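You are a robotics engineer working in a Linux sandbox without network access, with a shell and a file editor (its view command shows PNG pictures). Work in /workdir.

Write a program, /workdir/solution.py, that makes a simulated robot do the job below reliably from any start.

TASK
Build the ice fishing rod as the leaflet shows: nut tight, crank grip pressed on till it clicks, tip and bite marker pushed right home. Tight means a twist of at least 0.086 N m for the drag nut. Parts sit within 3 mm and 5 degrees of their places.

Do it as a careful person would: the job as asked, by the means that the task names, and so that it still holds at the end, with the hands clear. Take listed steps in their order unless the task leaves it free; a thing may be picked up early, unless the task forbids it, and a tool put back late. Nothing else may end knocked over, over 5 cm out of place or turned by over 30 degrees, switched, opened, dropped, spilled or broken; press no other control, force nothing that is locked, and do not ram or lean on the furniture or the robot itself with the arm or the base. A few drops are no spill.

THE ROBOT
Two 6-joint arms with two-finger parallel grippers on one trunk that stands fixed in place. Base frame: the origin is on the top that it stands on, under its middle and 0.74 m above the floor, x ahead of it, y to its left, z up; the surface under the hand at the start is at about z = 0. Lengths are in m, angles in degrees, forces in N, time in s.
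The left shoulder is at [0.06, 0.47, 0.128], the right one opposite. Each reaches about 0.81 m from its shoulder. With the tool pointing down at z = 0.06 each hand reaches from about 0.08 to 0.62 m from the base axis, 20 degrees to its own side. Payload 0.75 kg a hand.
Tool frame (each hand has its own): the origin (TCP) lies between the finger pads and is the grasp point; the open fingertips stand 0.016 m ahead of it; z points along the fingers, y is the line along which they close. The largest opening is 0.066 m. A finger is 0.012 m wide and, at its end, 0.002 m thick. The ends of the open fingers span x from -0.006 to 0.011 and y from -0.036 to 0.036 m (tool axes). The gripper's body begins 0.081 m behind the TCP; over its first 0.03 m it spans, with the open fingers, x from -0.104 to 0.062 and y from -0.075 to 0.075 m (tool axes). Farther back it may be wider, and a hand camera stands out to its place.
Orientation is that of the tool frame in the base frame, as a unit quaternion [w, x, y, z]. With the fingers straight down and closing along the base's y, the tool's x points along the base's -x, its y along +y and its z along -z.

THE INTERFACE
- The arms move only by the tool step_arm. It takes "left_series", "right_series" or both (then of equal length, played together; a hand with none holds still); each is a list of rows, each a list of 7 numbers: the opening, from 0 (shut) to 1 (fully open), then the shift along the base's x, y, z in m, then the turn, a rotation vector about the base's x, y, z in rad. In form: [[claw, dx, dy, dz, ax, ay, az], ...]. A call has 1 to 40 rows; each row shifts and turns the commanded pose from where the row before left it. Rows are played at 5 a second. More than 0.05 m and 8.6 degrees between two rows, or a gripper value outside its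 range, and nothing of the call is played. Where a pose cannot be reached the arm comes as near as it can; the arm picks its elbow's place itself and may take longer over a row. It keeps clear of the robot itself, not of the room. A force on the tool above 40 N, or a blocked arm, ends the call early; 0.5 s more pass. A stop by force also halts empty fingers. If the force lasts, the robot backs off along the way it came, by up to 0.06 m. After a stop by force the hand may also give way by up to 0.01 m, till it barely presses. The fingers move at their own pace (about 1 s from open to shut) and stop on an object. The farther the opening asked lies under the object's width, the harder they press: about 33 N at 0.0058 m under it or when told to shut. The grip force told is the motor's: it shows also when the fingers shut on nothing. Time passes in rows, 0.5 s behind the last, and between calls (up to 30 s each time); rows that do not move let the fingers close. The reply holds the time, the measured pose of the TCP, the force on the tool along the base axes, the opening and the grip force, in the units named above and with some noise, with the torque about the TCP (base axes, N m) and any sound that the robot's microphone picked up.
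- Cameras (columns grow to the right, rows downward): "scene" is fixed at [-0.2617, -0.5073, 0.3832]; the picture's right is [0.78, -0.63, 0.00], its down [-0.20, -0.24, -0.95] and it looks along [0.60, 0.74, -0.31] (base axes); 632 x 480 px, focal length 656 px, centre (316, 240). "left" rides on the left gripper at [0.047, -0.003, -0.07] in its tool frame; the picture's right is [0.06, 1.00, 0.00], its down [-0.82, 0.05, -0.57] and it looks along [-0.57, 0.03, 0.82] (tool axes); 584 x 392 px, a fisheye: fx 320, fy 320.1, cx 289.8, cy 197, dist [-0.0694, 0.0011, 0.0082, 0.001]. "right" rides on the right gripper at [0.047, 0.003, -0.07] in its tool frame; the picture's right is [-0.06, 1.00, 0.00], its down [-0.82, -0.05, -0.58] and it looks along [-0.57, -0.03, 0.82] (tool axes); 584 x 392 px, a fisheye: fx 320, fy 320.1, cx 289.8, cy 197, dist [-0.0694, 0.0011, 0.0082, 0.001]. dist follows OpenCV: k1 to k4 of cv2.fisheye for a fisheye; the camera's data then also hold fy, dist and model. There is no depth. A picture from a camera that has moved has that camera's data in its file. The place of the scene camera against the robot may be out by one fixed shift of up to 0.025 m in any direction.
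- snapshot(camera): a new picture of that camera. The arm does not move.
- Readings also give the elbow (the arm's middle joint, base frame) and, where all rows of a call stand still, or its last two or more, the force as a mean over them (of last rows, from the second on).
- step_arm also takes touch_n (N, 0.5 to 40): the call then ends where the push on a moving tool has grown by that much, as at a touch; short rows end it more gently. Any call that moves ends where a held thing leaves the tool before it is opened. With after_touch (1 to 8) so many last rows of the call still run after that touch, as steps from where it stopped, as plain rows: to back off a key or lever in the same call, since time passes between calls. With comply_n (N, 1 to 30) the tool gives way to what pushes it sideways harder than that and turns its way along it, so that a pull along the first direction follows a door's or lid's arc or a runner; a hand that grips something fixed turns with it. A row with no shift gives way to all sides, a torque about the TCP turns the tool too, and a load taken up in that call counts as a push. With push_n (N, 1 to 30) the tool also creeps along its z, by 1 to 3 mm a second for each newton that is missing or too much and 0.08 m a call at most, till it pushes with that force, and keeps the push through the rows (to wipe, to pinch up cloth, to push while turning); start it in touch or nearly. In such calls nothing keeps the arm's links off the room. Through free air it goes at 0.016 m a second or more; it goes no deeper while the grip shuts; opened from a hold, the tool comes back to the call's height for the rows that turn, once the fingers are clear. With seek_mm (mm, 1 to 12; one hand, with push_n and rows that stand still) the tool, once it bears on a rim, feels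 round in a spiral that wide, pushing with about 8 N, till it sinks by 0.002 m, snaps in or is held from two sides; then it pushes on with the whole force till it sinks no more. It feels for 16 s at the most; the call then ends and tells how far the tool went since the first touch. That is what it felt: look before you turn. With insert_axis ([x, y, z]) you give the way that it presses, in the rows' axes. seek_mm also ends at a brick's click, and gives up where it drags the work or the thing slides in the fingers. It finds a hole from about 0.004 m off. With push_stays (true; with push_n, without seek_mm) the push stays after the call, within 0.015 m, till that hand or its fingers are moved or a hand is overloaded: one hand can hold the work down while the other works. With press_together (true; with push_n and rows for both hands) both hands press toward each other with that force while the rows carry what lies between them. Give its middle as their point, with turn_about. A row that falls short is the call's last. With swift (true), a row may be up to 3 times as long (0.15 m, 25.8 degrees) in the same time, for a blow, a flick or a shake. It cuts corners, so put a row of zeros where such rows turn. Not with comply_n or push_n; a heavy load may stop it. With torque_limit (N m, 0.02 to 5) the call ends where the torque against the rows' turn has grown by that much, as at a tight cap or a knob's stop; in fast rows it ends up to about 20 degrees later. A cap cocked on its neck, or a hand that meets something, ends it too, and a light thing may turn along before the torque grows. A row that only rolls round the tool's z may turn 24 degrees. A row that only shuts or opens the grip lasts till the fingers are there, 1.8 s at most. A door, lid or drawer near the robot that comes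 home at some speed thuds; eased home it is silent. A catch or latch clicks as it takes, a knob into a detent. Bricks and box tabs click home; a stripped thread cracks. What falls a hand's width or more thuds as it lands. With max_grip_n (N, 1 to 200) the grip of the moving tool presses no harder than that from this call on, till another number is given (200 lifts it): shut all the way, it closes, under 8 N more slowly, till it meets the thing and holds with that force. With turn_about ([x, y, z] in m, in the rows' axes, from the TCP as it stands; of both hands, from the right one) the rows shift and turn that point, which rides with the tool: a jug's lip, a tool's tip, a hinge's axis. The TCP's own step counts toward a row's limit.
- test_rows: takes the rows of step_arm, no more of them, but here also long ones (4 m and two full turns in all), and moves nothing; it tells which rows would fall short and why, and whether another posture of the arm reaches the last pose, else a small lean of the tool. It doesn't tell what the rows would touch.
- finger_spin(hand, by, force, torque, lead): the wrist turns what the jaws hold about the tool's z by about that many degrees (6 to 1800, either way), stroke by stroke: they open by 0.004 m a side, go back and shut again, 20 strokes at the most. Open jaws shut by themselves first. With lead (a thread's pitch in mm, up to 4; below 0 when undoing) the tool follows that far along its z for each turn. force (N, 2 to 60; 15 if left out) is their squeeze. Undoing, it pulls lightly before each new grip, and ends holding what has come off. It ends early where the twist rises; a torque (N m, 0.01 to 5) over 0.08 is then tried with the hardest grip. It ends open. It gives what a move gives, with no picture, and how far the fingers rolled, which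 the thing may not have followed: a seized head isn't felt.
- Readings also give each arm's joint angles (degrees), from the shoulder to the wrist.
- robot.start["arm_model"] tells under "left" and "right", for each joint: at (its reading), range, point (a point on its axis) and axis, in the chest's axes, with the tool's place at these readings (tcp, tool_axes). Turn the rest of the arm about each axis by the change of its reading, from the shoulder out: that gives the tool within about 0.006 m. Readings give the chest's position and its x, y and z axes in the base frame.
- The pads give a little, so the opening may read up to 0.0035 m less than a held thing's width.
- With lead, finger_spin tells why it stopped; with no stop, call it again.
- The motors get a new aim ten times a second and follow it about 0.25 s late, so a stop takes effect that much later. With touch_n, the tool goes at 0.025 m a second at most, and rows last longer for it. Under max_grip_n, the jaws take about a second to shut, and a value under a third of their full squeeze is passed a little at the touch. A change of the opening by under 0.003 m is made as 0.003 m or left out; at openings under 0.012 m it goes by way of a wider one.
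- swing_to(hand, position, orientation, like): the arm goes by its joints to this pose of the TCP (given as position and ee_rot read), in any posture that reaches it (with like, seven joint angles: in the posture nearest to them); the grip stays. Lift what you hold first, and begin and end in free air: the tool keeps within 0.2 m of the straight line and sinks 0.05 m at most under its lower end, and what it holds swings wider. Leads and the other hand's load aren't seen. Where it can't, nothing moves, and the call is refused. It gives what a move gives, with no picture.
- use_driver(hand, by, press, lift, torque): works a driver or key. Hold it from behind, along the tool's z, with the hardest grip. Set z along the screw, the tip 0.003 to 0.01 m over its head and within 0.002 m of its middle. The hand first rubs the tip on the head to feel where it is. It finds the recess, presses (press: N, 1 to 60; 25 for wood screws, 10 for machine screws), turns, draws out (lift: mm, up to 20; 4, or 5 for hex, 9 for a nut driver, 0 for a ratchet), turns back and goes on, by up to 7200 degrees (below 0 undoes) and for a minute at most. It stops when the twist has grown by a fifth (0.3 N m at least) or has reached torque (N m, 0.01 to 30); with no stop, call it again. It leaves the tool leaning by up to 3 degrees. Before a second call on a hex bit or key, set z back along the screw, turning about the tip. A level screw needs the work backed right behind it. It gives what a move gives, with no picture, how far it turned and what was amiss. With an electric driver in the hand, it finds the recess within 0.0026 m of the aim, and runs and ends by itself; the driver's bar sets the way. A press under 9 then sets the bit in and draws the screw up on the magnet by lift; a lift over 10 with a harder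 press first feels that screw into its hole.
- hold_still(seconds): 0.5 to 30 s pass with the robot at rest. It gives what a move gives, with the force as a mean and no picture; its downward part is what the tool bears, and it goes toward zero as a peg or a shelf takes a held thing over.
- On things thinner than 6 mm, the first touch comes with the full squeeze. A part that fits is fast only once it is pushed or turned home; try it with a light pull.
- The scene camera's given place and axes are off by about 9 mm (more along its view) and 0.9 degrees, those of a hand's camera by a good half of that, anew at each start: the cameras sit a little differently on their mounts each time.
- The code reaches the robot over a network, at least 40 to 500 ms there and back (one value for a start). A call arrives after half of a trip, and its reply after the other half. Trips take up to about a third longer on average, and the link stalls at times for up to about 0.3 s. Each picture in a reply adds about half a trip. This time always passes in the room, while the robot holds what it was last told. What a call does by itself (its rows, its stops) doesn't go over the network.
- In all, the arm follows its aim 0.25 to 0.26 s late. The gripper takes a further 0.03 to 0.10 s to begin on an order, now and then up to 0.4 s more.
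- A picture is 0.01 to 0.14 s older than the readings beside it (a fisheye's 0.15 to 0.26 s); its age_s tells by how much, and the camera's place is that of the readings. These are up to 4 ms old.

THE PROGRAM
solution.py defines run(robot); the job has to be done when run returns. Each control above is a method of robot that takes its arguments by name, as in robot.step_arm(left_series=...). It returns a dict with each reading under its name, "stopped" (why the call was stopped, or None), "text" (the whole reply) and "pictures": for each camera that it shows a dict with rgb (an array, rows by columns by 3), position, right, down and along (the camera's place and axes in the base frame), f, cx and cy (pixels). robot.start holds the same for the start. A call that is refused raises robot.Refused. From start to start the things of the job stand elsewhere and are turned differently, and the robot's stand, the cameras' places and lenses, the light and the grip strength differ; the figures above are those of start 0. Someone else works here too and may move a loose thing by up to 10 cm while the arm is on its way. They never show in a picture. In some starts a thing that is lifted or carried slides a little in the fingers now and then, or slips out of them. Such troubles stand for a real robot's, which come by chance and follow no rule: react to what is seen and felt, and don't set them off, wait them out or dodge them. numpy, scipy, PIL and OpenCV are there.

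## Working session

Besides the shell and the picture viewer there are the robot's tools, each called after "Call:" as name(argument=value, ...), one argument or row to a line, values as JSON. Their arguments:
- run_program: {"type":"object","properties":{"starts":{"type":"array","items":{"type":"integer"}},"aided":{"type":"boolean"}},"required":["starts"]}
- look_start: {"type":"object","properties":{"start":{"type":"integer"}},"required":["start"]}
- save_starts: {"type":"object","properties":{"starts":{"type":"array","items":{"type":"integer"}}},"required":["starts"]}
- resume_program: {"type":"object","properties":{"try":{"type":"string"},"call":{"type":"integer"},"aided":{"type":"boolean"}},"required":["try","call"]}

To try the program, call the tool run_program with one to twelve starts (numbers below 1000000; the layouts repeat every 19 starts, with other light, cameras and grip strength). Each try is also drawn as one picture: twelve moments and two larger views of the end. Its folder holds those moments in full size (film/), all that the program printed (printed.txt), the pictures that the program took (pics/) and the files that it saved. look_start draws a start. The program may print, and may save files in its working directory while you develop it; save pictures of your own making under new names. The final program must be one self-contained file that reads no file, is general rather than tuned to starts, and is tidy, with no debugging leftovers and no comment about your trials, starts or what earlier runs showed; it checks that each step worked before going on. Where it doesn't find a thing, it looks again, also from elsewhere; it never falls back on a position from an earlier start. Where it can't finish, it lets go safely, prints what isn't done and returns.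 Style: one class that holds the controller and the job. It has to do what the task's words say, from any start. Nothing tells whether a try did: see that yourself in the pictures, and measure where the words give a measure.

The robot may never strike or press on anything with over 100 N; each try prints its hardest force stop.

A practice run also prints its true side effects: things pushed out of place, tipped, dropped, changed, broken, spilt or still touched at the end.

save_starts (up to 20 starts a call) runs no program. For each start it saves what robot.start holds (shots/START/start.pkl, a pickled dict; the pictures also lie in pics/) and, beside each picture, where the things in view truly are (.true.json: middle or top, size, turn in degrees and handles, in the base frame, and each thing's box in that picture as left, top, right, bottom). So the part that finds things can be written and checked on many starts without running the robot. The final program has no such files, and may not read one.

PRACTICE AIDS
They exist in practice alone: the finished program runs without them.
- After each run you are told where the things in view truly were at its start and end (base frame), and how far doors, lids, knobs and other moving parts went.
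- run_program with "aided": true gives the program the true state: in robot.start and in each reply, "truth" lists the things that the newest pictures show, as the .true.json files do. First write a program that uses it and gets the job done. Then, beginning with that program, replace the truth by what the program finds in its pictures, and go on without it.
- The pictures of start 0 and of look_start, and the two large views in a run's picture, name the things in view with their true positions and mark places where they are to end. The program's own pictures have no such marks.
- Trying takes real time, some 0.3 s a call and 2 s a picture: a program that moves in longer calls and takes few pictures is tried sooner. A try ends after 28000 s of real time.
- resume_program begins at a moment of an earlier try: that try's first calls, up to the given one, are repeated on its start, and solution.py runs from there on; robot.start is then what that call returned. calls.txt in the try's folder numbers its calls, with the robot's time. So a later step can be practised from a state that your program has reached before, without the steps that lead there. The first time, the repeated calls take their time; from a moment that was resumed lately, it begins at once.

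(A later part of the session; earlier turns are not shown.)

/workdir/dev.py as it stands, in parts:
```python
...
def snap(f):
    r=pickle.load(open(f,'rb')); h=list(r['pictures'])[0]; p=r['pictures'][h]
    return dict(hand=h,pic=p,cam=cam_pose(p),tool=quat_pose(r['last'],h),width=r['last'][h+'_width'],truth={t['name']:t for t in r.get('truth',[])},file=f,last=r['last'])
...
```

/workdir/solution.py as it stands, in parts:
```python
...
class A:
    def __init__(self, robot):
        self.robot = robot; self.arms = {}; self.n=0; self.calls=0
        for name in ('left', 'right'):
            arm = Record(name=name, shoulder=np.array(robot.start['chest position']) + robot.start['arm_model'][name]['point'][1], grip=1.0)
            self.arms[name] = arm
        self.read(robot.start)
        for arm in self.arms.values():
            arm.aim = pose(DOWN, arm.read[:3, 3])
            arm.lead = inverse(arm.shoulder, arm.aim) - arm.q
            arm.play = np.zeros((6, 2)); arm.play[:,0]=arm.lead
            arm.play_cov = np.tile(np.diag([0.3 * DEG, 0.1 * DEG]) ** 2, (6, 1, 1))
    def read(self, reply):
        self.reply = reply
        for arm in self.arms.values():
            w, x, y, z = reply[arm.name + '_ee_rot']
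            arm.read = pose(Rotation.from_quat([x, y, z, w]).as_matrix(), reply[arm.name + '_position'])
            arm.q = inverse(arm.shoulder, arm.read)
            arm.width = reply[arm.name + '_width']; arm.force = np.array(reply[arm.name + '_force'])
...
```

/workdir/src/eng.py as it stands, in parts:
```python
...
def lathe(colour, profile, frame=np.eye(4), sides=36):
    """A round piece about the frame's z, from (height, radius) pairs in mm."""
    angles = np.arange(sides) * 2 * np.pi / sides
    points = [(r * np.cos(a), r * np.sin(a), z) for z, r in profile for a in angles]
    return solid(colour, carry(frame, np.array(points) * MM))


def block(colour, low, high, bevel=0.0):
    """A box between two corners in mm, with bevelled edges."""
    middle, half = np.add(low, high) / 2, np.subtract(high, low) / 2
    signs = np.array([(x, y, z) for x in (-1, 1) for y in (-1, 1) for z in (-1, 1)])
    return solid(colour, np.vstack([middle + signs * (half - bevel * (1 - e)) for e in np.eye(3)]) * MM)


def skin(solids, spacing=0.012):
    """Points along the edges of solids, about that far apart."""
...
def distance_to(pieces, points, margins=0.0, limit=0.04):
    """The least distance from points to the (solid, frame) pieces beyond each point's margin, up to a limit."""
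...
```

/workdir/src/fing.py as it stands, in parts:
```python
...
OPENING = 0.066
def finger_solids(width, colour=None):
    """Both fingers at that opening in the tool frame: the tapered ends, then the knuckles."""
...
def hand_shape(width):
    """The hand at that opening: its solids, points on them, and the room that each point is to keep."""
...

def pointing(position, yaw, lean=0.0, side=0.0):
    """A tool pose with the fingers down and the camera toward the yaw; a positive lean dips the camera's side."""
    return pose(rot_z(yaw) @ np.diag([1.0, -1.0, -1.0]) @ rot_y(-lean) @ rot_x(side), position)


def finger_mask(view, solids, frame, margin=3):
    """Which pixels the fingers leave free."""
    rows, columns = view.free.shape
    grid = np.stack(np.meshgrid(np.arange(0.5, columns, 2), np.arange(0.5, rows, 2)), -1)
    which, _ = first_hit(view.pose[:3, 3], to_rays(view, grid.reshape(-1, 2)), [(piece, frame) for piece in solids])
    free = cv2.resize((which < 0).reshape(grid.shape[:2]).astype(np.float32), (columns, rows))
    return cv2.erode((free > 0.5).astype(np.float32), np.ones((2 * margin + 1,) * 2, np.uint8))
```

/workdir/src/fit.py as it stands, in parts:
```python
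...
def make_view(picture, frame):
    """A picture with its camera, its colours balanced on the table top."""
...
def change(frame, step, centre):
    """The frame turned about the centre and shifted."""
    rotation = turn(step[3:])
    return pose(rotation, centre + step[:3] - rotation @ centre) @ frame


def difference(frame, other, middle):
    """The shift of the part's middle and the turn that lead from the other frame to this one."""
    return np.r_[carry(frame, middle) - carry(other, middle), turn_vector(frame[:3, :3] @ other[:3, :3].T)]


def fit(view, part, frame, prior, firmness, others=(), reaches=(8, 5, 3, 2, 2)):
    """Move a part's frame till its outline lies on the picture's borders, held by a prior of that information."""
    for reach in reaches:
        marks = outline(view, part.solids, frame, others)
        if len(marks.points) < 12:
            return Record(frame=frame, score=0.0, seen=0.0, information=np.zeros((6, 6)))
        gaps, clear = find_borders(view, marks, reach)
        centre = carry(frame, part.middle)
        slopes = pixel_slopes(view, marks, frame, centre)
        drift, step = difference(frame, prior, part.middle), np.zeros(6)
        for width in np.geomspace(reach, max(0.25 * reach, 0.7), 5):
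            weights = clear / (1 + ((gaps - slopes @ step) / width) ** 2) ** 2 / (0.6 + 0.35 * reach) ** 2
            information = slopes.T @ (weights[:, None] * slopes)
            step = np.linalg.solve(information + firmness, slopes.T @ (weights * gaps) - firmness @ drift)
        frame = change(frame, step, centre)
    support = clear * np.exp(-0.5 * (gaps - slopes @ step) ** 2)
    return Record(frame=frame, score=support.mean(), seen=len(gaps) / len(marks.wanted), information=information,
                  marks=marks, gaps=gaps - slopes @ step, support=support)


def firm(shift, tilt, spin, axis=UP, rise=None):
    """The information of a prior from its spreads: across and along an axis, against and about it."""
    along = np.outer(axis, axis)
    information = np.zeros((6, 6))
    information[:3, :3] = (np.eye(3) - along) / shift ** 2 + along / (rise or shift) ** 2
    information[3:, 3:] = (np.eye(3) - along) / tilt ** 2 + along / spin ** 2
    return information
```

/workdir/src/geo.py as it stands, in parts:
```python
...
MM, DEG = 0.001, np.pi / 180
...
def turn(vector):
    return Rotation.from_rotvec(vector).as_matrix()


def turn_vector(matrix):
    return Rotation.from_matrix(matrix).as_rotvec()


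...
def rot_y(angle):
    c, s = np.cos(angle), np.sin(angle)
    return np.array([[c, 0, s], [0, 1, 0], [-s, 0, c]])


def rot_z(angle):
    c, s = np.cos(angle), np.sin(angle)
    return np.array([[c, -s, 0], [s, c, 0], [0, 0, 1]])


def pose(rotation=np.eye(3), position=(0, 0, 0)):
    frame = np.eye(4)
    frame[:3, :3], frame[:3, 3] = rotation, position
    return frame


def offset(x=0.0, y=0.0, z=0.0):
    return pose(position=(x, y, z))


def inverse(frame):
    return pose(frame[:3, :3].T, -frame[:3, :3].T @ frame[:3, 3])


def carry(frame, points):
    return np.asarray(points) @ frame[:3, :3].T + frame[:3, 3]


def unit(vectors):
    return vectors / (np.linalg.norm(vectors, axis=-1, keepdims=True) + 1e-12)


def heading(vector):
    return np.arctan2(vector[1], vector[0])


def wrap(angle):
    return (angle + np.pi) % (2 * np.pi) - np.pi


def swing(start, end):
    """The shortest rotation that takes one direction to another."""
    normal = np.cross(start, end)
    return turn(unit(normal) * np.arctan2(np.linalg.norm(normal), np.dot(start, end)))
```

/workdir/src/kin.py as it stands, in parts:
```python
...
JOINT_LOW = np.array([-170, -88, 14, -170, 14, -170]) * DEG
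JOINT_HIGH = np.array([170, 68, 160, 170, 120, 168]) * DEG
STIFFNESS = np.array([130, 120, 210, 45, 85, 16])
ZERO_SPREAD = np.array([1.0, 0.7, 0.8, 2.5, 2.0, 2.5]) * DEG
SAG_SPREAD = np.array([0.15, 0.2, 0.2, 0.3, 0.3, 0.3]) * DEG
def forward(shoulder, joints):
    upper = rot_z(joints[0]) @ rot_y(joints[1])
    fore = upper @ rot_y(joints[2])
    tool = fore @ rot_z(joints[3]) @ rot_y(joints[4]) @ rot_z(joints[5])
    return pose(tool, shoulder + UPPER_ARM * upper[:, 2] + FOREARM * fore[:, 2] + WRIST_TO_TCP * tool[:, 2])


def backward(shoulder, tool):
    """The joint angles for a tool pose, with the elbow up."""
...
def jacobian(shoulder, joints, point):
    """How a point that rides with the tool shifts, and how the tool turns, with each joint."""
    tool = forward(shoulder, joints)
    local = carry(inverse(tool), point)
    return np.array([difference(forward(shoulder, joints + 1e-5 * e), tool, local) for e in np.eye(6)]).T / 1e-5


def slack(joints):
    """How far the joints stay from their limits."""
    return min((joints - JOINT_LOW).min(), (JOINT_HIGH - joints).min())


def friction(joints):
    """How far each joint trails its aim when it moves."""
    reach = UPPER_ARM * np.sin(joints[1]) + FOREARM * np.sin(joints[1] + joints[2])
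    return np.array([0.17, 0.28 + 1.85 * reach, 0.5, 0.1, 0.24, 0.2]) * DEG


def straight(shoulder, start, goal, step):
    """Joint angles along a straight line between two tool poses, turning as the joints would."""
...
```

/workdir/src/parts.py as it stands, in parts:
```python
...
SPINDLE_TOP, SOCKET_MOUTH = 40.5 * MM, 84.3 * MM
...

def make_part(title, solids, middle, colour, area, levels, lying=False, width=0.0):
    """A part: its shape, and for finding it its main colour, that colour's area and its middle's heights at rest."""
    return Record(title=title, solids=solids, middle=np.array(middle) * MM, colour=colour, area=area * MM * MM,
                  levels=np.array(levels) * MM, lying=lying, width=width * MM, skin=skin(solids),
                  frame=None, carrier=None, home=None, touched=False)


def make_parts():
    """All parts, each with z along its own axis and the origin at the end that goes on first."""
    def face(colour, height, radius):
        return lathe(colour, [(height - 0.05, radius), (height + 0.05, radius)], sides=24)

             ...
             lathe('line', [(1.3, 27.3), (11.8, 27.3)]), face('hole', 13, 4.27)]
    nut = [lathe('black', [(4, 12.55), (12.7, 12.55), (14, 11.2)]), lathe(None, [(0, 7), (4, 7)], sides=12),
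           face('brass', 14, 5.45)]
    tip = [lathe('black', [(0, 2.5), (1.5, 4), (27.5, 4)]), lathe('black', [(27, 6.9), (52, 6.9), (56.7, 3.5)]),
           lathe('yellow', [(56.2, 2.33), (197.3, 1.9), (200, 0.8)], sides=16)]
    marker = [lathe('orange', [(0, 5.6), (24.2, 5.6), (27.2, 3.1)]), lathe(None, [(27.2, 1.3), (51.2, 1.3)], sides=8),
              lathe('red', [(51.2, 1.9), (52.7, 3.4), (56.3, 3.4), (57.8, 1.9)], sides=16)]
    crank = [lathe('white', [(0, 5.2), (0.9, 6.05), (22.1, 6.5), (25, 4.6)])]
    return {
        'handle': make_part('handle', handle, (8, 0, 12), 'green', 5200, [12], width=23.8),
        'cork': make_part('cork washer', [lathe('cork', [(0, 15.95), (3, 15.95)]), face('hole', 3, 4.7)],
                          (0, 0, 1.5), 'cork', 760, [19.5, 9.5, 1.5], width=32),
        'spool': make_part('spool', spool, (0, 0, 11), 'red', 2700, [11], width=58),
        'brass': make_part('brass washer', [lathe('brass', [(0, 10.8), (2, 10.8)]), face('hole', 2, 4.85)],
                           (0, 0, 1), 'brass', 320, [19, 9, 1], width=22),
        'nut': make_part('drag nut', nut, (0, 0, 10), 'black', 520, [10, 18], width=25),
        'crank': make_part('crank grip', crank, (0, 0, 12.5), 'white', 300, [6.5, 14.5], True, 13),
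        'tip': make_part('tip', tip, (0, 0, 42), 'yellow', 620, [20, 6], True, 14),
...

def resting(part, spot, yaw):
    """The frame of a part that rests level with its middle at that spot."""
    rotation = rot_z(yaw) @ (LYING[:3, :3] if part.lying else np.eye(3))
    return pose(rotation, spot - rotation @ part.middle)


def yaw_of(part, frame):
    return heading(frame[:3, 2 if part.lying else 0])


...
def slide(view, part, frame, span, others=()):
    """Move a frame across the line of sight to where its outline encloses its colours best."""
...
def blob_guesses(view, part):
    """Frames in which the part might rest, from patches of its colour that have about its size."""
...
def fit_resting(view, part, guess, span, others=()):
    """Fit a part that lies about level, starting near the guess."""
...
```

```bash
cd /workdir; sed -i 's/JOINT_HIGH = np.array(\[170, 68, 160, 170, 120, 168\])/JOINT_HIGH = np.array([170, 78, 160, 170, 120, 168])/' src/kin.py
cat > src/ctl.py <<'E'


# ---------------------------------------------------------------- the controller and the job

TRAVEL_HEIGHT = 0.1
FINGER_END, PAD_MIDDLE = 16 * MM, 3 * MM
SEATS = {'cork': 7.1 * MM, 'spool': 10.1 * MM, 'brass': 23.1 * MM, 'nut': 25.1 * MM}


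class Mishap(Exception):
    """A step went wrong; the message says how."""


class RodBuilder:
    """Builds the rod with both arms, guided by the hands' cameras.

    One Kalman filter holds the errors of the joints' readings and the places of the loose parts. A part's frame is
    relative to its carrier: the table (None), the hand that holds it, or the handle on which it is mounted.
    """

    def __init__(self, robot):
        self.robot, self.parts, self.view = robot, make_parts(), None
        self.handle = self.parts['handle']
        self.left, self.right = self.arms = [self.make_arm(name, 12 * k) for k, name in enumerate(('left', 'right'))]
        for number, part in enumerate(self.parts.values()):
            part.slot = np.arange(6) + 24 + 6 * number
        self.errors = np.zeros(24)
        self.doubt = np.diag(np.r_[ZERO_SPREAD, SAG_SPREAD, ZERO_SPREAD, SAG_SPREAD, np.ones(6 * len(self.parts))] ** 2)
        self.read(robot.start)
        for arm in self.arms:
            self.rebase(arm, pointing(forward(arm.shoulder, arm.told)[:3, 3], np.pi))

    def make_arm(self, name, slot):
        start = self.robot.start
        shoulder = np.add(start['chest position'], start['arm_model'][name]['point'][1])
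        return Record(name=name, shoulder=shoulder, zero=np.arange(6) + slot, sag=np.arange(6) + slot + 6, told=None,
                      grip=OPENING, mount=None, holds=None, carrier=None, parked=False)

    # ------------------------------------------------------------ moving

    def read(self, reply):
        """Take in the readings of a reply."""
        self.reply = reply
        for arm in self.arms:
            rotation = Rotation.from_quat(np.roll(reply[arm.name + '_ee_rot'], -1)).as_matrix()
            told = backward(arm.shoulder, pose(rotation, reply[arm.name + '_position']))
            kept = 1.0 if arm.told is None else np.exp(-np.abs(told - arm.told).max() / (60 * DEG))
            self.errors[arm.sag] *= kept
            self.doubt[arm.sag] *= kept
            self.doubt[:, arm.sag] *= kept
            self.doubt[arm.sag, arm.sag] += (1 - kept ** 2) * SAG_SPREAD ** 2
            arm.told, arm.width = told, reply[arm.name + '_width']
        self.locate_arms()

    def locate_arms(self):
        for arm in self.arms:
            arm.joints = arm.told + self.errors[arm.zero] + self.errors[arm.sag]
            arm.frame = forward(arm.shoulder, arm.joints)
        if self.view:
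            self.view.pose = self.view.arm.frame @ self.view.arm.mount

    def rebase(self, arm, aim=None):
        """Start counting the commanded pose anew, as the robot does after a stop."""
        arm.aim = forward(arm.shoulder, arm.told) if aim is None else aim
        arm.lead = backward(arm.shoulder, arm.aim) - arm.told
        arm.play = np.c_[arm.lead, arm.play[:, 1] if aim is None else np.zeros(6)]
        arm.play_doubt = np.tile(np.diag([0.4 * DEG, 0.1 * DEG]) ** 2, (6, 1, 1))

    def command(self, aims, **options):
        """Play rows through the commanded poses, a list for each arm's name. Tell whether they ran to their end."""
        arms, rows = [arm for arm in self.arms if arm.name in aims], {name: [] for name in aims}
        for goals in zip(*(aims[arm.name] for arm in arms)):
            steps = np.array([difference(goal, arm.aim, np.zeros(3)) for arm, goal in zip(arms, goals)])
            count = int(np.max(np.linalg.norm(steps.reshape(-1, 2, 3), axis=2) / (0.048, 8.4 * DEG))) + 1
            for arm, goal, step in zip(arms, goals, steps):
                rows[arm.name] += [[float(arm.grip / OPENING), *(step / count).tolist()]] * count
                arm.aim = goal
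        self.view = None
        for first in range(0, len(rows[arms[0].name]), 40):
            self.read(self.robot.step_arm(**{name + '_series': rows[name][first:first + 40] for name in rows}, **options))
            if self.reply['stopped'] or 'out of reach' in self.reply['text']:
                for arm in arms:
                    self.rebase(arm)
                return False
        for arm in arms:
            arm.lead = backward(arm.shoulder, arm.aim) - arm.told
        return True

    def follow(self, arm, path, free=True, **options):
        """Go through joint angles, each joint aimed ahead by its friction, which moves through free air also teach."""
        aims, start, last, lead, way = [], arm.told, arm.told, arm.lead, np.zeros(6)
        for joints in np.array(path) - (arm.joints - arm.told):
            moving = np.abs(joints - last) > 0.025 * DEG
            way, last = np.where(moving, np.sign(joints - last), way), np.where(moving, joints, last)
            lead = np.where(way != 0, arm.play[:, 0] + way * (friction(joints) + arm.play[:, 1]), lead)
            aims.append(forward(arm.shoulder, joints + lead))
        if not self.command({arm.name: aims}, **options):
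            raise Mishap(f"the {arm.name} arm was stopped: {self.reply['stopped'] or 'out of reach'}")
        travel = np.abs(arm.told - start)
        arm.play_doubt += np.diag([0.012 * travel[:3].max() + 0.03 * DEG, 0.002 * travel[:3].max()]) ** 2
        for joint in np.flatnonzero(way * free):
            slope, doubt = np.array([1, way[joint]]), arm.play_doubt[joint]
            gain = doubt @ slope / (slope @ doubt @ slope + (0.07 * DEG + 0.005 * travel[joint]) ** 2)
            arm.play[joint] += gain * (arm.lead[joint] - way[joint] * friction(arm.told)[joint] - slope @ arm.play[joint])
            arm.play_doubt[joint] = doubt - np.outer(gain, slope @ doubt)

    def move(self, arm, goal, within=None, step=0.02, free=True):
        """Go straight to a tool pose, and creep on till it is reached within that much sideways."""
        arm.parked = False
        self.follow(arm, straight(arm.shoulder, arm.frame, goal, step), free)
        for _ in range(8 if within else 0):
            miss = difference(goal, arm.frame, np.zeros(3))
            askew = np.linalg.norm(miss[3:]) > 0.6 * DEG
            if np.hypot(*miss[:2]) < within and abs(miss[2]) < 2 * within and not askew:
                break
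            slopes = jacobian(arm.shoulder, arm.joints, arm.frame[:3, 3])
            nudge = np.linalg.solve(slopes, miss) if askew else np.r_[np.linalg.solve(slopes[:3, :3], miss[:3]), 0, 0, 0]
            self.follow(arm, [arm.joints + nudge], free)

    def jaws(self, arm, width, force=200):
        arm.grip = float(np.clip(width, 0, OPENING))
        self.command({arm.name: [arm.aim]}, max_grip_n=force)

    def travel(self, arm, goal):
        """Go to a tool pose over the things on the table, turning the hand where it has room."""
        for other in self.arms:
            if other is not arm and not other.parked and not other.holds:
                self.park(other)
        self.fly(arm, goal)

    def park(self, arm):
        self.fly(arm, pointing((0.25, np.sign(arm.shoulder[1]) * 0.42, 0.24), np.pi))
        arm.parked = True

    def fly(self, arm, goal):
        ends = [self.raised(arm, frame) for frame in (arm.frame, goal)]
        between = (ends[0][:3, 3] + ends[1][:3, 3]) / 2
        routes = [[]] + [[pose(end[:3, :3], (x, y, max(between[2], height))) for end in ends]
                         for height in (0.12, 0.2) for x, y in ((0.26, between[1]), (0.3, arm.shoulder[1] * 0.35))]
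        shape, pieces, best = self.shape_of(arm), self.obstacles(arm), None
        for route in routes:
            stops = [ends[0], *route, ends[1]]
            path = [joints for leg in zip(stops, stops[1:]) for joints in straight(arm.shoulder, *leg, 0.04)]
            gap = min(self.room(forward(arm.shoulder, joints), shape, pieces) for joints in path)
            if best is None or gap > best[0] + 2 * MM:
                best = gap, path
            if gap > 2 * MM:
                break
        arm.parked = False
        self.follow(arm, straight(arm.shoulder, arm.frame, ends[0], 0.02) + best[1] + straight(arm.shoulder, ends[1], goal, 0.02))

    def raised(self, arm, frame):
        """The pose at the height for travel, drawn toward the shoulder where it would be out of reach."""
        frame = offset(z=max(TRAVEL_HEIGHT - frame[2, 3], 0)) @ frame
        for _ in range(10):
            if backward(arm.shoulder, frame)[2] < JOINT_LOW[2]:
                frame = offset(*(5 * MM * unit(arm.shoulder - frame[:3, 3]) * (1, 1, 0))) @ frame
        return frame

    # ------------------------------------------------------------ room to move

    def where(self, thing):
        return thing.frame if thing.carrier is None else self.where(thing.carrier) @ thing.frame

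    def pieces(self, *left_out):
        """The solids of all known parts but these and what they carry, with their frames."""
        return [(piece, self.where(part)) for part in self.parts.values() for piece in part.solids
                if part.frame is not None and not any(part is out or part.carrier is out for out in left_out)]

    def fixtures(self):
        """The robot's feet, and the stands on which the washers and the tip were laid out."""
        found = [(POST, np.eye(4))] + [(FOOT, offset(*arm.shoulder[:2])) for arm in self.arms]
        cork, brass, tip = (self.parts[name].home for name in ('cork', 'brass', 'tip'))
        if cork is not None and brass is not None:
            found.append((BOARD, pose(rot_z(heading((brass - cork)[:3, 3])), cork[:3, 3] * (1, 1, 0))))
        if tip is not None:
            found.append((TIP_REST, pose(rot_z(heading(tip[:3, 2])), tip[:3, 3] * (1, 1, 0))))
        return found

    def obstacles(self, arm, *left_out):
        other = self.right if arm is self.left else self.left
        hand = [(piece, other.frame) for piece in hand_shape(other.width).solids] if other.holds else []
        return self.pieces(arm, *left_out) + self.fixtures() + hand

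    def shape_of(self, arm, width=None):
        """The points of a hand and of what it holds, with the room that they are to keep."""
        shape = hand_shape(arm.width if width is None else width)
        if arm.holds:
            shape.points = np.vstack([shape.points, carry(arm.holds.frame, arm.holds.skin)])
            shape.margins = np.r_[shape.margins, np.full(len(arm.holds.skin), MM)]
        return shape

    def room(self, tool, shape, pieces):
        """The room to spare at a tool pose: to things, to the table, and to the leaflet that leans behind the parts."""
        points = carry(tool, shape.points)
        laid_out = [carry(part.home, part.middle)[0] for name, part in self.parts.items()
                    if part.home is not None and name in ('cork', 'brass', 'tip')]
        back = max([carry(tool, (0, 0, FINGER_END))[0], *laid_out]) + 0.035
        behind = np.where(points[:, 2] < 0.28, back + 0.33 * points[:, 2] - points[:, 0], 1)
        gap = min((points[:, 2] - shape.margins + 2 * MM).min(), (behind - shape.margins).min(), 0.03)
        return distance_to(pieces, points, shape.margins, gap) if gap > 0 else gap

    def ease(self, arm, tool, shape, pieces, rise=0.04):
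        """What speaks against a tool pose that is approached from above; None where it cannot be taken."""
        joints = backward(arm.shoulder, tool)
        spare = min(slack(joints), slack(backward(arm.shoulder, offset(z=rise) @ tool)))
        if spare < 0:
            return None
        gap = self.room(tool, shape, pieces)
        if gap < -8 * MM:
            return None
        return max(0, 1 - spare / (20 * DEG)) + 0.1 * abs(joints[5]) + max(0, 1 - gap / (3 * MM)) + 8 * max(0, -gap / (3 * MM))

    # ------------------------------------------------------------ seeing

    def look(self, arm):
        """Take a picture with a hand's camera."""
        self.read(self.robot.hold_still(seconds=0.5))
        picture = self.robot.snapshot(camera=arm.name)['pictures'][arm.name]
        if arm.mount is None:
            arm.mount = self.find_mount(arm, picture)
        self.view = view = make_view(picture, arm.frame @ arm.mount)
        view.arm = arm
        view.free *= finger_mask(view, finger_solids(arm.width), arm.frame)
        return view

    def find_mount(self, arm, picture):
        """Where the camera truly sits on the hand, from the open fingers in its picture."""
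        axes = Rotation.from_matrix(np.array([picture[name] for name in ('right', 'down', 'along')]).T).as_matrix()
        given = inverse(forward(arm.shoulder, arm.told)) @ pose(axes, picture['position'])
        view, fingers = make_view(picture, given), Record(solids=finger_solids(arm.width, 'black'), middle=given[:3, 3])
        fits = [fit(view, fingers, offset(*(along * given[:3, 2])), np.eye(4), firm(7 * MM, 0.4 * DEG, 0.4 * DEG),
                    reaches=(35, 25, 12, 6, 3, 2, 2)) for along in (-0.012, 0, 0.012)]
        return inverse(max(fits, key=lambda found: found.score).frame) @ given

    def in_the_way(self, part):
        """What may hide a part, without colours."""
        return [(Record(**{**vars(piece), 'colour': None}), frame) for piece, frame in self.pieces()
                if not any(piece is own for own in part.solids)]

    def link(self, part):
        """How the filter's errors show in a sighting of a part on the table, and how such a sighting scatters."""
        arm, middle = self.view.arm, carry(part.frame, part.middle)
        slopes = np.zeros((6, len(self.doubt)))
        slopes[:, arm.zero] = slopes[:, arm.sag] = -jacobian(arm.shoulder, arm.joints, middle)
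        slopes[:, part.slot] = np.eye(6)
        sight = middle - self.view.pose[:3, 3]
        distance = np.linalg.norm(sight)
        depth = distance * (0.002 + 0.1 * MM / np.sqrt(part.area / np.pi) + 0.02 * distance)
        return slopes, np.linalg.inv(firm(0.002 * distance, 0.8 * DEG, 0.8 * DEG, unit(sight), depth))

    def learn(self, part, found):
        """Correct the filter by a fit; a part that is far from where it was is taken to have been moved."""
        for anew in (part.frame is None, True):
            if anew:
                self.set_down(part, found.frame, 0.05, 1.0)
            slopes, scatter = self.link(part)
            spread = slopes @ self.doubt @ slopes.T + scatter
            weigh = np.linalg.inv(np.eye(6) + found.information @ spread)
            pull = weigh @ (found.information @ difference(found.frame, part.frame, part.middle) + found.pull)
            found.surprise = pull @ spread @ pull
            if anew or found.surprise < 30:
                break
        step = self.doubt @ slopes.T @ pull
        self.doubt -= self.doubt @ slopes.T @ weigh @ found.information @ slopes @ self.doubt
        self.doubt = (self.doubt + self.doubt.T) / 2
        self.errors += step[:24]
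        for other in self.parts.values():
            if other.frame is not None and other.carrier is None:
                other.frame = change(other.frame, step[other.slot], carry(other.frame, other.middle))
                other.home = other.home if other.touched else other.frame
        self.locate_arms()

    def set_down(self, part, frame, shift, spin):
        """Take a part to rest level on the table about there, not known better than by that shift and spin."""
        part.carrier = None
        part.frame = resting(part, np.r_[carry(frame, part.middle)[:2], part.levels.mean()], yaw_of(part, frame))
        self.doubt[part.slot] = 0
        self.doubt[:, part.slot] = 0
        rise = 0.3 * MM + 0.7 * np.ptp(part.levels)
        self.doubt[part.slot, part.slot] = np.array([shift, shift, rise, part.tilt, part.tilt, spin]) ** 2

    def loosen(self, part, shift, spin):
        """Allow for a part's having been nudged."""
        self.doubt[part.slot, part.slot] += np.array([shift, shift, 0, 0, 0, spin]) ** 2

    def track(self, part):
        """Find a part on the table near where it is expected in the last picture. Tell whether it was there."""
        view, others = self.view, self.in_the_way(part)
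        slopes, scatter = self.link(part)
        spread = slopes @ self.doubt @ slopes.T + scatter + np.diag([1.5 * MM] * 3 + [1 * DEG] * 3) ** 2
        distance = np.linalg.norm(carry(part.frame, part.middle) - view.pose[:3, 3])
        span = np.clip(3 * np.sqrt(spread[0, 0] + spread[1, 1]) / distance * view.focal[0], 12, 45)
        found = fit(view, part, slide(view, part, part.frame, span, others), part.frame, np.linalg.inv(2 * spread), others,
                    reaches=(10, 7, 5, 3, 2, 2))
        if found.score < part.least or found.seen < 0.3:
            return False
        self.learn(part, found)
        return True

    def search(self, part):
        """Find a part anywhere in the last picture. Tell whether it was found."""
        fits = [fit_resting(self.view, part, guess, 12) for guess in blob_guesses(self.view, part)]
        fits = [found for found in fits if found.merit > part.least and not self.taken(part, found.frame)]
        if fits:
            part.frame = None
            self.learn(part, max(fits, key=lambda found: found.merit))
        return bool(fits)

    def taken(self, part, frame):
        """Whether a place cannot be this part's: off the work area, or inside another part."""
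        middle = carry(frame, part.middle)
        inside = distance_to(self.pieces(part), middle[None]) < 0
        return inside or not (-0.05 < middle[0] < 0.65 and abs(middle[1]) < 0.62)

    def track_held(self, arm):
        """See how a part lies between the fingers. Tell whether it was seen."""
        part, others = arm.holds, self.in_the_way(arm.holds)
        expected, axes = self.where(part), np.kron(np.eye(2), arm.frame[:3, :3])
        firmness = axes @ np.diag(np.array([3 * MM, 0.7 * MM, 3 * MM, 2 * DEG, 6 * DEG, 3 * DEG]) ** -2) @ axes.T
        found = fit(self.view, part, expected, expected, firmness, others, reaches=(10, 7, 5, 3, 2, 2))
        if found.score < 0.75:
            moved = fit(self.view, part, slide(self.view, part, expected, 30, others), expected, firmness / 4, others,
                        reaches=(14, 10, 7, 5, 3, 2, 2))
            found = moved if moved.score > found.score + 0.05 else found
        if found.score > 0.4:
            part.frame = inverse(arm.frame) @ found.frame
        return found.score > 0.4

    def survey(self, wanted):
        """Look over the table from above till these parts are found."""
        for x, y, lean in SURVEY_POSES:
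            arm = self.left if y > 0 else self.right
            self.travel(arm, pointing((x, y, 0.22), np.pi, lean * DEG))
            self.look(arm)
            for part in self.parts.values():
                if part.carrier is None and not (part.frame is not None and self.track(part)):
                    self.search(part)
            if all(part.frame is not None for part in wanted):
                return
        raise Mishap('not found: ' + ', '.join(part.title for part in wanted if part.frame is None))

    def find(self, arm, part):
        """Look at a part that is expected below the hand; else look for it from higher up, then from elsewhere."""
        self.look(arm)
        if self.track(part) or self.search(part):
            return
        self.travel(arm, self.raised(arm, offset(z=0.22 - arm.frame[2, 3]) @ arm.frame))
        self.look(arm)
        if not self.search(part):
            part.frame = None
            self.survey([part])
E
cat > src/job.py <<'E'

    # ------------------------------------------------------------ picking up

    def grasps(self, part):
        """Tool poses that would grip a loose part, each with what speaks against it, the plainest first."""
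        found, frame = [], part.frame
        if part is self.handle:
            spot, depth, yaws, sides = (-41 * MM, 0, 12 * MM), FINGER_END, yaw_of(part, frame) + np.array([0, np.pi]), [0]
        elif part.lying:
            spot, depth, yaws = part.grip_spot, part.grip_depth, [yaw_of(part, frame)]
            sides = [0, 10, -10, 20, -20, 30, -30]
        else:
            spot, depth, yaws, sides = part.grip_spot, part.grip_depth, np.arange(0, 360, 15) * DEG, [0]
        for yaw in yaws:
            for lean in (0, 8, -8, 16, -16, 24, -24) if part is not self.parts['nut'] else (0,):
                for side in sides:
                    tool = pointing(carry(frame, spot), yaw, lean * DEG, side * DEG) @ offset(-part.grip_aside, 0, -depth)
                    found.append((abs(lean) / 12 + abs(side) / 25, tool))
        return sorted(found, key=lambda entry: entry[0])

    def plan_grasp(self, part, arms, grasps, suits=lambda arm, hold: 0):
        """The best arm and tool pose among the grasps; suits tells what speaks against a hold, or None."""
        best, shape = None, hand_shape(min(part.width + 14 * MM, OPENING))
        for arm in arms:
            pieces = self.obstacles(arm, part)
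            for cost, tool in grasps:
                if best and cost > best[0]:
                    break
                strain = self.ease(arm, tool, shape, pieces)
                if strain is not None:
                    cost += strain + 0.15 * np.linalg.norm(turn_vector(tool[:3, :3] @ arm.frame[:3, :3].T)) + 0.3 * arm.parked
                    later = suits(arm, inverse(tool) @ part.frame) if not best or cost < best[0] else None
                    if later is not None and (not best or cost + later < best[0]):
                        best = cost + later, arm, tool
        if best is None:
            raise Mishap(f'no grasp for the {part.title} is within reach')
        return best[1:]

    def approach(self, part, plan):
        """Bring open fingers round a part, by a plan that gives an arm and a tool pose. Return the arm."""
        if part.frame is None:
            self.survey([part])
        for _ in range(6):
            arm, tool = plan()
            self.travel(arm, self.raised(arm, tool @ offset(z=-0.05)))
            hold = inverse(tool) @ part.frame
            self.find(arm, part)
            if self.view.arm is not arm or np.linalg.norm(difference(part.frame, tool @ hold, part.middle)[:3]) > 0.025:
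                continue
            again, tool = plan()
            if again is not arm:
                continue
            hold = inverse(tool) @ part.frame
            arm.grip = min(part.width + 14 * MM, OPENING)
            (self.move if tool[:3, 0] @ arm.frame[:3, 0] > 0.8 else self.travel)(arm, tool @ offset(z=-0.035))
            self.look(arm)
            if not self.track(part) or np.linalg.norm(difference(part.frame, tool @ hold, part.middle)[:3]) > 0.015:
                continue
            self.move(arm, part.frame @ inverse(hold) @ offset(z=-part.grip_above), within=MM)
            self.look(arm)
            self.track(part)
            self.move(arm, part.frame @ inverse(hold), within=0.6 * MM, step=0.006)
            return arm
        raise Mishap(f'the {part.title} did not stay where it was seen')

    def grip(self, arm, part, force=200):
        self.jaws(arm, 0, force)
        part.touched = True
        if abs(arm.width - part.width + 2 * MM) > 4 * MM:
            raise Mishap(f'the fingers did not close on the {part.title}')
        arm.holds, part.frame, part.carrier = part, inverse(arm.frame) @ part.frame, arm
        part.frame[1, 3] -= carry(part.frame, part.grip_spot)[1]

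    def pick(self, part, plan):
        """Pick a loose part up and see how it lies in the hand. Return the arm."""
        arm = self.approach(part, plan)
        self.grip(arm, part)
        self.move(arm, offset(z=0.03) @ arm.frame, step=0.008)
        self.look(arm)
        if not self.track_held(arm):
            raise Mishap(f'the {part.title} is not seen in the hand')
        return arm

    def let_go(self, arm, room=8 * MM, rise=0.03):
        """Open the fingers and draw them back."""
        self.jaws(arm, arm.width + room)
        arm.holds = None
        self.move(arm, arm.frame @ offset(z=-rise), step=0.01)

    # ------------------------------------------------------------ the handle's place

    def work_places(self):
        """Frames for the handle where both hands reach the spindle and the whole rod has room, the best first."""
        handle, fixtures = self.handle, self.fixtures()
        lane = np.array([(x, y, 0.014) for x in np.arange(0.09, 0.34, 0.01) for y in (-0.012, 0.012)])
        things = self.pieces(handle) + fixtures
        found = []
        for x in np.arange(0.15, 0.31, 0.015):
            for y in np.arange(-0.06, 0.1, 0.02):
                for yaw in range(-110, -69, 10):
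                    frame = pose(rot_z(yaw * DEG), (x, y, 0))
                    gap = min(distance_to(things, carry(frame, handle.skin[::3])), distance_to(fixtures, carry(frame, lane)))
                    found.append((np.hypot(x - 0.22, y - 0.02) / 0.05 + abs(yaw + 90) / 25 + (1 - gap / 0.04) * 8, gap, frame))
        return [frame for _, gap, frame in sorted(found, key=lambda entry: entry[0]) if gap > 0.008]

    def lay_out_handle(self):
        handle = self.handle
        places = self.work_places()
        if not places:
            raise Mishap('there is no room for the rod')
        shape = hand_shape(handle.width + 8 * MM)

        def suits(arm, hold):
            return self.ease(arm, places[0] @ inverse(hold), shape, self.obstacles(arm, handle))

        arm = self.pick(handle, lambda: self.plan_grasp(handle, self.arms, self.grasps(handle), suits))
        tool = places[0] @ inverse(handle.frame)
        self.travel(arm, offset(z=0.03) @ tool)
        self.move(arm, offset(z=-MM) @ tool, step=0.006, free=False)
        self.set_down(handle, self.where(handle), 4 * MM, 4 * DEG)
        self.let_go(arm, rise=0.05)
        self.find(arm, handle)

    # ------------------------------------------------------------ parts that go on the spindle

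    def plan_spin(self, arm, hold, target, width, spins, worth=lambda frame: 0):
        """The best turn about its own axis for a held part to reach a target: the cost and the tool pose, or None."""
        shape, pieces, best = hand_shape(width), self.obstacles(arm, arm.holds), None
        for spin in spins:
            frame = target @ pose(rot_z(spin))
            tool = frame @ inverse(hold)
            strain = self.ease(arm, tool, shape, pieces) if tool[2, 2] < -0.5 else None
            if strain is not None and (best is None or strain + worth(frame) < best[0]):
                best = strain + worth(frame), tool
        return best

    def tool_for(self, arm, target):
        """The tool pose that brings the held part's end and axis to the target, with the least turn."""
        held = self.where(arm.holds)
        return pose(swing(held[:3, 2], target[:3, 2]) @ held[:3, :3], target[:3, 3]) @ inverse(arm.holds.frame)

    def line_up(self, arm, target, within):
        """Bring the held part to a frame on the handle, by sight of both."""
        for _ in range(4):
            self.look(arm)
            if not self.track_held(arm):
                raise Mishap(f'the {arm.holds.title} is not seen in the hand')
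            if not self.track(self.handle):
                raise Mishap('the handle is not where it was')
            goal = self.tool_for(arm, self.handle.frame @ target)
            miss = np.linalg.norm(difference(goal, arm.frame, arm.holds.frame[:3, 3])[:3])
            self.move(arm, goal, within, step=0.01)
            if miss < 3 * MM:
                return

    def over_spindle(self, name):
        """Fetch a part and hold it just over the spindle. Return the arm."""
        part, handle, spins = self.parts[name], self.handle, np.arange(0, 360, 15) * DEG
        seat, width = offset(z=SEATS[name]), part.width + 6 * MM

        def suits(arm, hold):
            best = self.plan_spin(arm, hold, handle.frame @ seat, width, spins[::2])
            return best and best[0]

        arm = self.pick(part, lambda: self.plan_grasp(part, self.arms, self.grasps(part), suits))
        _, tool = self.plan_spin(arm, part.frame, handle.frame @ seat, width, spins)
        self.travel(arm, offset(z=SPINDLE_TOP + 0.02 - SEATS[name]) @ tool)
        self.loosen(handle, 2 * MM, 2 * DEG)
        self.line_up(arm, offset(z=SPINDLE_TOP + 4 * MM), 0.4 * MM)
        return arm

    def height_of(self, part):
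        return (inverse(self.handle.frame) @ self.where(part))[2, 3]

    def slip_on(self, name):
        """Put a washer or the spool on the spindle."""
        part, handle = self.parts[name], self.handle
        arm = self.over_spindle(name)
        for height in (SPINDLE_TOP - 6 * MM, SEATS[name] + 10 * MM, SEATS[name] + MM):
            self.move(arm, self.tool_for(arm, handle.frame @ offset(z=height)), step=0.004, free=False)
            print('   lower', name, 'to', round(height / MM, 1), 'at', ((inverse(handle.frame) @ self.where(part))[:3, 3] / MM).round(1), self.reply[arm.name + '_force'])
        part.frame, part.carrier = offset(z=SEATS[name]), handle
        self.let_go(arm, 6 * MM)
        self.loosen(handle, 2 * MM, 2 * DEG)
        self.find(arm, handle)
E
python - <<'E'
p=open('/workdir/src/parts.py').read()
p=p.replace('''def make_part(title, solids, middle, colour, area, levels, lying=False, width=0.0):
    """A part: its shape, and for finding it its main colour, that colour's area and its middle's heights at rest."""
''','''POST, FOOT = lathe(None, [(0, 52), (400, 52)], sides=12), lathe(None, [(0, 112), (60, 112)], sides=16)
BOARD, TIP_REST = block(None, (-115, -30, 0), (85, 30, 8)), block(None, (-10, -62, 0), (180, 18, 8))
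SURVEY_POSES = [(0.17, 0.22, -12), (0.27, 0.26, 0), (0.33, 0.26, 8), (0.17, -0.14, -12), (0.3, -0.14, 4),
                (0.2, -0.32, -12), (0.24, 0.05, -8), (0.3, 0.42, 0), (0.38, 0.36, 10), (0.33, -0.3, 8)]


def make_part(title, solids, middle, colour, area, levels, lying=False, width=0.0, grip=(0, 0, 0, 0), tilt=1, least=0.6):
    """A part: its shape, and for finding it its main colour, that colour's area and its middle's heights at rest."""
''')
p=p.replace('''frame=None, carrier=None, home=None, touched=False)''','''grip_spot=np.array([0, 0, grip[0]]) * MM, grip_depth=grip[1] * MM, grip_aside=grip[2] * MM,
                  grip_above=grip[3] * MM, tilt=tilt * DEG, least=least, frame=None, carrier=None, home=None, touched=False)''')
i=p.index("    return {\n        'handle'"); j=p.index("def resting")
p=p[:i]+'''    cork = [lathe('cork', [(0, 15.95), (3, 15.95)]), face('hole', 3, 4.7)]
    brass = [lathe('brass', [(0, 10.8), (2, 10.8)]), face('hole', 2, 4.85)]
    return {
        'handle': make_part('handle', handle, (8, 0, 12), 'green', 5200, [12], False, 23.8, (0, 16, 3, 16), 0.3),
        'cork': make_part('cork washer', cork, (0, 0, 1.5), 'cork', 760, [19.5, 9.5, 1.5], False, 32, (1.5, 12.5, 3, 8), 1.5, 0.72),
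        'spool': make_part('spool', spool, (0, 0, 11), 'red', 2700, [11], False, 58, (4, 16, 3, 13), 0.3),
        'brass': make_part('brass washer', brass, (0, 0, 1), 'brass', 320, [19, 9, 1], False, 22, (1, 13, 3, 8), 1.5),
        'nut': make_part('drag nut', nut, (0, 0, 10), 'black', 520, [10, 18], False, 25, (8, 16, 0, 10), 1),
        'crank': make_part('crank grip', crank, (0, 0, 12.5), 'white', 300, [6.5, 14.5], True, 13, (15, 12, 3, 12), 5, 0.5),
        'tip': make_part('tip', tip, (0, 0, 42), 'yellow', 620, [20, 6], True, 14, (42, 11, 3, 14), 1),
        'marker': make_part('bite marker', marker, (0, 0, 13), 'orange', 290, [20, 5.5], True, 11, (17, 12, 3, 12), 2)}


'''+p[j:]
open('/workdir/src/parts.py','w').write(p)
f=open('/workdir/src/fit.py').read()
f=f.replace('''    return Record(frame=frame, score=support.mean(), seen=len(gaps) / len(marks.wanted), information=information,
                  marks=marks, gaps=gaps - slopes @ step, support=support)''','''    return Record(frame=frame, score=support.mean(), seen=len(gaps) / len(marks.wanted), information=information,
                  pull=firmness @ (drift + step), marks=marks, support=support)''')
open('/workdir/src/fit.py','w').write(f)
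E
cat > src/wrap.py <<'E'


# ======== dev wrapper
import pickle, os, sys, time, traceback
np.set_printoptions(suppress=True, linewidth=220, precision=2)
TRUTH={'handle':'rod handle','cork':'cork washer','spool':'red line spool','brass':'brass washer','nut':'drag nut','crank':'crank grip','tip':'yellow rod tip','marker':'bite marker'}
def truth_frame(name,t):
    c=np.array(t['centre']); R=rot_z(t['yaw']*DEG); z0=t['foot_top_z'][0]
    if name=='handle': return pose(R,(c+R@[0.033,0,0])*[1,1,0])
    if name=='tip': return pose(R@rot_y(np.pi/2),c-R@[0.1,0,0])
    if name=='marker': return pose(R@rot_y(np.pi/2),c-R@[0.029,0,0])
    if name=='crank': R=R@rot_y(-t['tilt']*DEG); return pose(R,c-R@[0,0,0.0125])
    return pose(R,[c[0],c[1],z0])
class Spy:
    def __init__(s, robot): s.r=robot; s.start=robot.start; s.Refused=robot.Refused; s.n=0; s.truth={}; s.pic=None; s.npic=0
    def __getattr__(s, name):
        f=getattr(s.r,name)
        def g(**k):
            s.n+=1; r=f(**k)
            t=r.get('truth') or []
            if isinstance(t,dict): t=t.get('things',[])
            if name=='snapshot': s.pic=list(r['pictures'].values())[0]; s.npic+=1; s.truth={}
            for x in t: s.truth[x['name']]=x
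            extra=[l for l in r['text'].split('\n') if l.strip() and not l.startswith(('t:','left_','right_','chest','left joints','right joints'))]
            if name!='snapshot' and (extra or r['stopped']): print(f'  [{s.n}] {name} !!',r['stopped'],extra)
            return r
        return g
_fit=fit; LAST=[]
def fit(*a,**k):
    r=_fit(*a,**k); LAST.append(r); return r
class Dev(RodBuilder):
    def key(s,part): return [k for k,p in s.parts.items() if p is part][0]
    def note(s,kind,part,ok):
        k=s.key(part); r=max(LAST,key=lambda r:getattr(r,'merit',r.score)) if LAST else None
        t=s.robot.truth.get(TRUTH[k]); e=''
        if t is not None and part.frame is not None:
            d=difference(s.where(part),truth_frame(k,t),part.middle); e=f'err {d[:3]/MM}'+(f' yaw {d[5]/DEG:.1f}' if k in('handle','tip','marker') else '')
        if r is not None and hasattr(r,'marks'): s.marks.append((k,r.marks.pixels,r.support))
        if ok or kind!='search' and r is not None and r.seen>0.2:
            h=f' in hand {carry(part.frame,part.grip_spot)/MM} axis {part.frame[:3,2]/DEG}' if kind=='held' else ''
            print(f'  [{s.robot.n}] p{s.robot.npic} {kind} {k} {"ok" if ok else "FAIL"} score {r.score:.2f} seen {r.seen:.2f} merit {getattr(r,"merit",0):.2f} surprise {getattr(r,"surprise",0):.1f} {e}{h}')
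    def flush(s):
        if getattr(s,'shot',None): s.shot['marks']=s.marks; pickle.dump(s.shot,open('p%03d.pkl'%s.shot['n'],'wb'))
        s.shot=None; s.marks=[]
    def look(s,arm):
        s.flush(); v=super().look(arm)
        s.shot=dict(n=s.robot.npic,call=s.robot.n,pic=s.robot.pic,arm=arm.name,tool=arm.frame,mount=arm.mount,width=arm.width,truth=dict(s.robot.truth),told=arm.told,
                    frames={k:s.where(p) for k,p in s.parts.items() if p.frame is not None},holds=arm.holds and s.key(arm.holds)); return v
    def track(s,part,*a,**k): LAST.clear(); ok=super().track(part,*a,**k); s.note('track',part,ok); return ok
    def search(s,part,*a,**k): LAST.clear(); ok=super().search(part,*a,**k); s.note('search',part,ok); return ok
    def track_held(s,arm,*a,**k): LAST.clear(); p=arm.holds; ok=super().track_held(arm,*a,**k); s.note('held',p,ok); return ok
    def jaws(s,arm,*a,**k): super().jaws(arm,*a,**k); print(f'  [{s.robot.n}] jaws {arm.name} {arm.grip/MM:.0f} -> {arm.width/MM:.1f} force {s.reply[arm.name+"_gripper_force"]}')
    def checkpoint(s,tag):
        s.flush(); d={k:v for k,v in vars(s).items() if k not in('robot','view','reply')}
        pickle.dump(d,open(f'state_{tag}.pkl','wb')); print(f'== checkpoint {tag} call {s.robot.n} t {s.reply["t"]} zero L {s.errors[:6]/DEG} R {s.errors[12:18]/DEG}')
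    @classmethod
    def resume(cls,robot,folder,tag):
        s=cls.__new__(cls); vars(s).update(pickle.load(open(f'/workdir/runs/{folder}/state_{tag}.pkl','rb'))); s.robot=Spy(robot); s.view=None
        fresh=make_parts()
        for k,p in s.parts.items():
            for a,v in vars(fresh[k]).items():
                if a not in('frame','carrier','home','touched') or not hasattr(p,a): setattr(p,a,v)
        s.read(s.robot.hold_still(seconds=0.5)); return s
def guarded(s,f):
    try: f(s)
    except Exception: traceback.print_exc(file=sys.stdout)
    s.flush(); print('calls',s.robot.n,'pictures',s.robot.npic,'t',s.reply['t'],'cpu',round(time.process_time()))
E
cat > mk.sh <<'E'
#!/bin/bash
# mk.sh [experiment file]: builds solution.py
cd /workdir
cat src/geo.py src/eng.py src/pal.py src/fit.py src/fing.py src/kin.py src/parts.py src/ctl.py src/job.py > solution.py
if [ -n "$1" ]; then cat src/wrap.py "$1" >> solution.py; fi
python -m py_compile solution.py && wc -l solution.py
E
chmod +x mk.sh; mkdir -p exp; cat > exp/e1.py <<'E'
def job(s):
    s.survey(list(s.parts.values())); s.checkpoint('survey')
    s.lay_out_handle(); s.checkpoint('handle')
    for n in ('cork','spool','brass'):
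        s.slip_on(n); s.checkpoint(n)
def run(robot): guarded(Dev(Spy(robot)),job)
E
./mk.sh exp/e1.py
```

```text
1186 solution.py
```

Call:
run_program(
  starts=[1],
  aided=true,
)

```text
start 1: the program ran to its end; ended at 312 s after 211 calls; force stops 0; side effects: none; picture: runs/009_start1/film.png
truly, at the start (base frame, m): rod handle middle [0.242, 0.128, 0.02], turned -72.0 degrees; cork washer middle [0.39, 0.199, 0.02], turned -85.0 degrees; red line spool middle [0.203, -0.101, 0.012], turned -161.0 degrees; brass washer middle [0.395, 0.144, 0.019], turned -85.0 degrees; yellow rod tip middle [0.364, -0.133, 0.02], turned -90.0 degrees; bite marker middle [0.32, -0.122, 0.02], turned -90.0 degrees; drag nut middle [0.285, 0.288, 0.007], turned 32.0 degrees; crank grip middle [0.165, 0.341, 0.006], turned 77.0 degrees; tip rest middle [0.342, -0.118, 0.011], turned -90.0 degrees; leaflet middle [0.549, 0.165, 0.133], turned -88.0 degrees; woolly hat middle [0.571, 0.548, 0.093], turned -75.0 degrees; parts board middle [0.389, 0.214, 0.012], turned -85.0 degrees
truly, at the end (base frame, m): rod handle middle [0.245, 0.076, 0.02], turned -91.0 degrees; red line spool middle [0.244, 0.043, 0.023], turned -98.0 degrees; brass washer middle [0.244, 0.045, 0.026], turned 49.0 degrees; yellow rod tip middle [0.364, -0.133, 0.02], turned -90.0 degrees; bite marker middle [0.32, -0.122, 0.02], turned -90.0 degrees; drag nut middle [0.285, 0.288, 0.007], turned 32.0 degrees; crank grip middle [0.165, 0.341, 0.006], turned 77.0 degrees; tip rest middle [0.342, -0.118, 0.011], turned -90.0 degrees; parts board middle [0.389, 0.214, 0.012], turned -85.0 degrees; leaflet middle [0.549, 0.165, 0.133], turned -88.0 degrees; ice fishing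 lure middle [0.58, -0.5, 0.006], turned -88.0 degrees; ice fishing lure middle [0.62, -0.42, 0.006], turned -101.0 degrees
en 0.80 merit 0.00 surprise 0.4 err [-2.86 -0.86  0.03] yaw -0.2
  [131] p22 held spool ok score 0.79 seen 0.82 merit 0.00 surprise 0.0 err [-2.02 -0.06  0.34] in hand [ 3.08 -0.12 16.38] axis [  0.25   0.55 -57.29]
  [131] p22 track handle ok score 0.89 seen 0.81 merit 0.00 surprise 0.4 err [-2.69 -0.69  0.03] yaw -0.2
   lower spool to 34.5 at [-2.1  1.1 37.8] [1.2, 2.9, 4.3]
   lower spool to 20.1 at [ 0.1  0.4 25. ] [2.3, 2.2, 12.5]
   lower spool to 11.1 at [-1.  -0.5 10.9] [-6.1, -17.5, -0.3]
  [144] jaws right 62 -> 61.6 force 0.0
  [147] p23 track handle ok score 0.82 seen 0.85 merit 0.00 surprise 0.7 err [-2.76 -0.64  0.03] yaw 0.2
== checkpoint spool call 147 t 217.0 zero L [ 0.62  0.33 -0.39 -1.07  1.28  1.97] R [ 0.64 -0.23 -0.01 -0.98  0.09 -0.58]
  [151] p24 track brass ok score 0.96 seen 1.00 merit 0.00 surprise 0.7 err [-1.62  0.69 -1.2 ]
  [154] p25 track brass ok score 0.94 seen 1.00 merit 0.00 surprise 0.3 err [-1.61  0.63 -1.31]
  [164] p26 track brass ok score 0.80 seen 1.00 merit 0.00 surprise 0.3 err [-1.61  0.65 -1.36]
  [172] jaws left 0 -> 20.9 force 23.3
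  [175] p27 held brass ok score 0.76 seen 0.75 merit 0.00 surprise 0.0 err [-1.43  0.18 -0.5 ] in hand [ 3.45  0.14 13.11] axis [  7.54  -0.43 -56.8 ]
  [178] p28 held brass ok score 0.83 seen 0.97 merit 0.00 surprise 0.0 err [-1.39 -1.18 -2.89] in hand [ 1.64  0.16 16.4 ] axis [ 10.23  -0.96 -56.37]
  [178] p28 track handle ok score 0.77 seen 0.45 merit 0.00 surprise 0.0 err [-2.67 -0.82  0.03] yaw 0.4
  [184] p29 held brass ok score 0.85 seen 1.00 merit 0.00 surprise 0.0 err [-1.06 -2.15 -5.9 ] in hand [ 0.25  0.15 19.71] axis [  4.97  -0.9  -57.07]
  [184] p29 track handle ok score 0.78 seen 0.47 merit 0.00 surprise 0.1 err [-2.62 -0.76  0.03] yaw 0.4
  [195] p30 held brass ok score 0.93 seen 1.00 merit 0.00 surprise 0.0 err [-1.41 -2.95 -4.22] in hand [-0.01  0.29 19.31] axis [  7.19  -0.98 -56.83]
  [195] p30 track handle ok score 0.81 seen 0.44 merit 0.00 surprise 0.1 err [-2.53 -0.93  0.03] yaw 0.4
   lower brass to 34.5 at [-0.4  0.9 33.1] [3.0, -5.8, 6.8]
   lower brass to 33.1 at [-0.5  0.1 32.7] [-3.9, 10.3, 0.4]
   lower brass to 24.1 at [-0.3 -0.2 22.6] [2.5, -3.3, 4.9]
  [208] jaws left 26 -> 25.5 force 0.0
  [211] p31 track handle ok score 0.78 seen 0.45 merit 0.00 surprise 0.4 err [-1.79 -0.12  0.03] yaw 0.1
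== checkpoint brass call 211 t 311.4 zero L [ 0.61  0.33 -0.36 -1.06  1.24  1.99] R [ 0.62 -0.23 -0.   -0.97  0.09 -0.63]
calls 211 pictures 31 t 311.4 cpu 7
```

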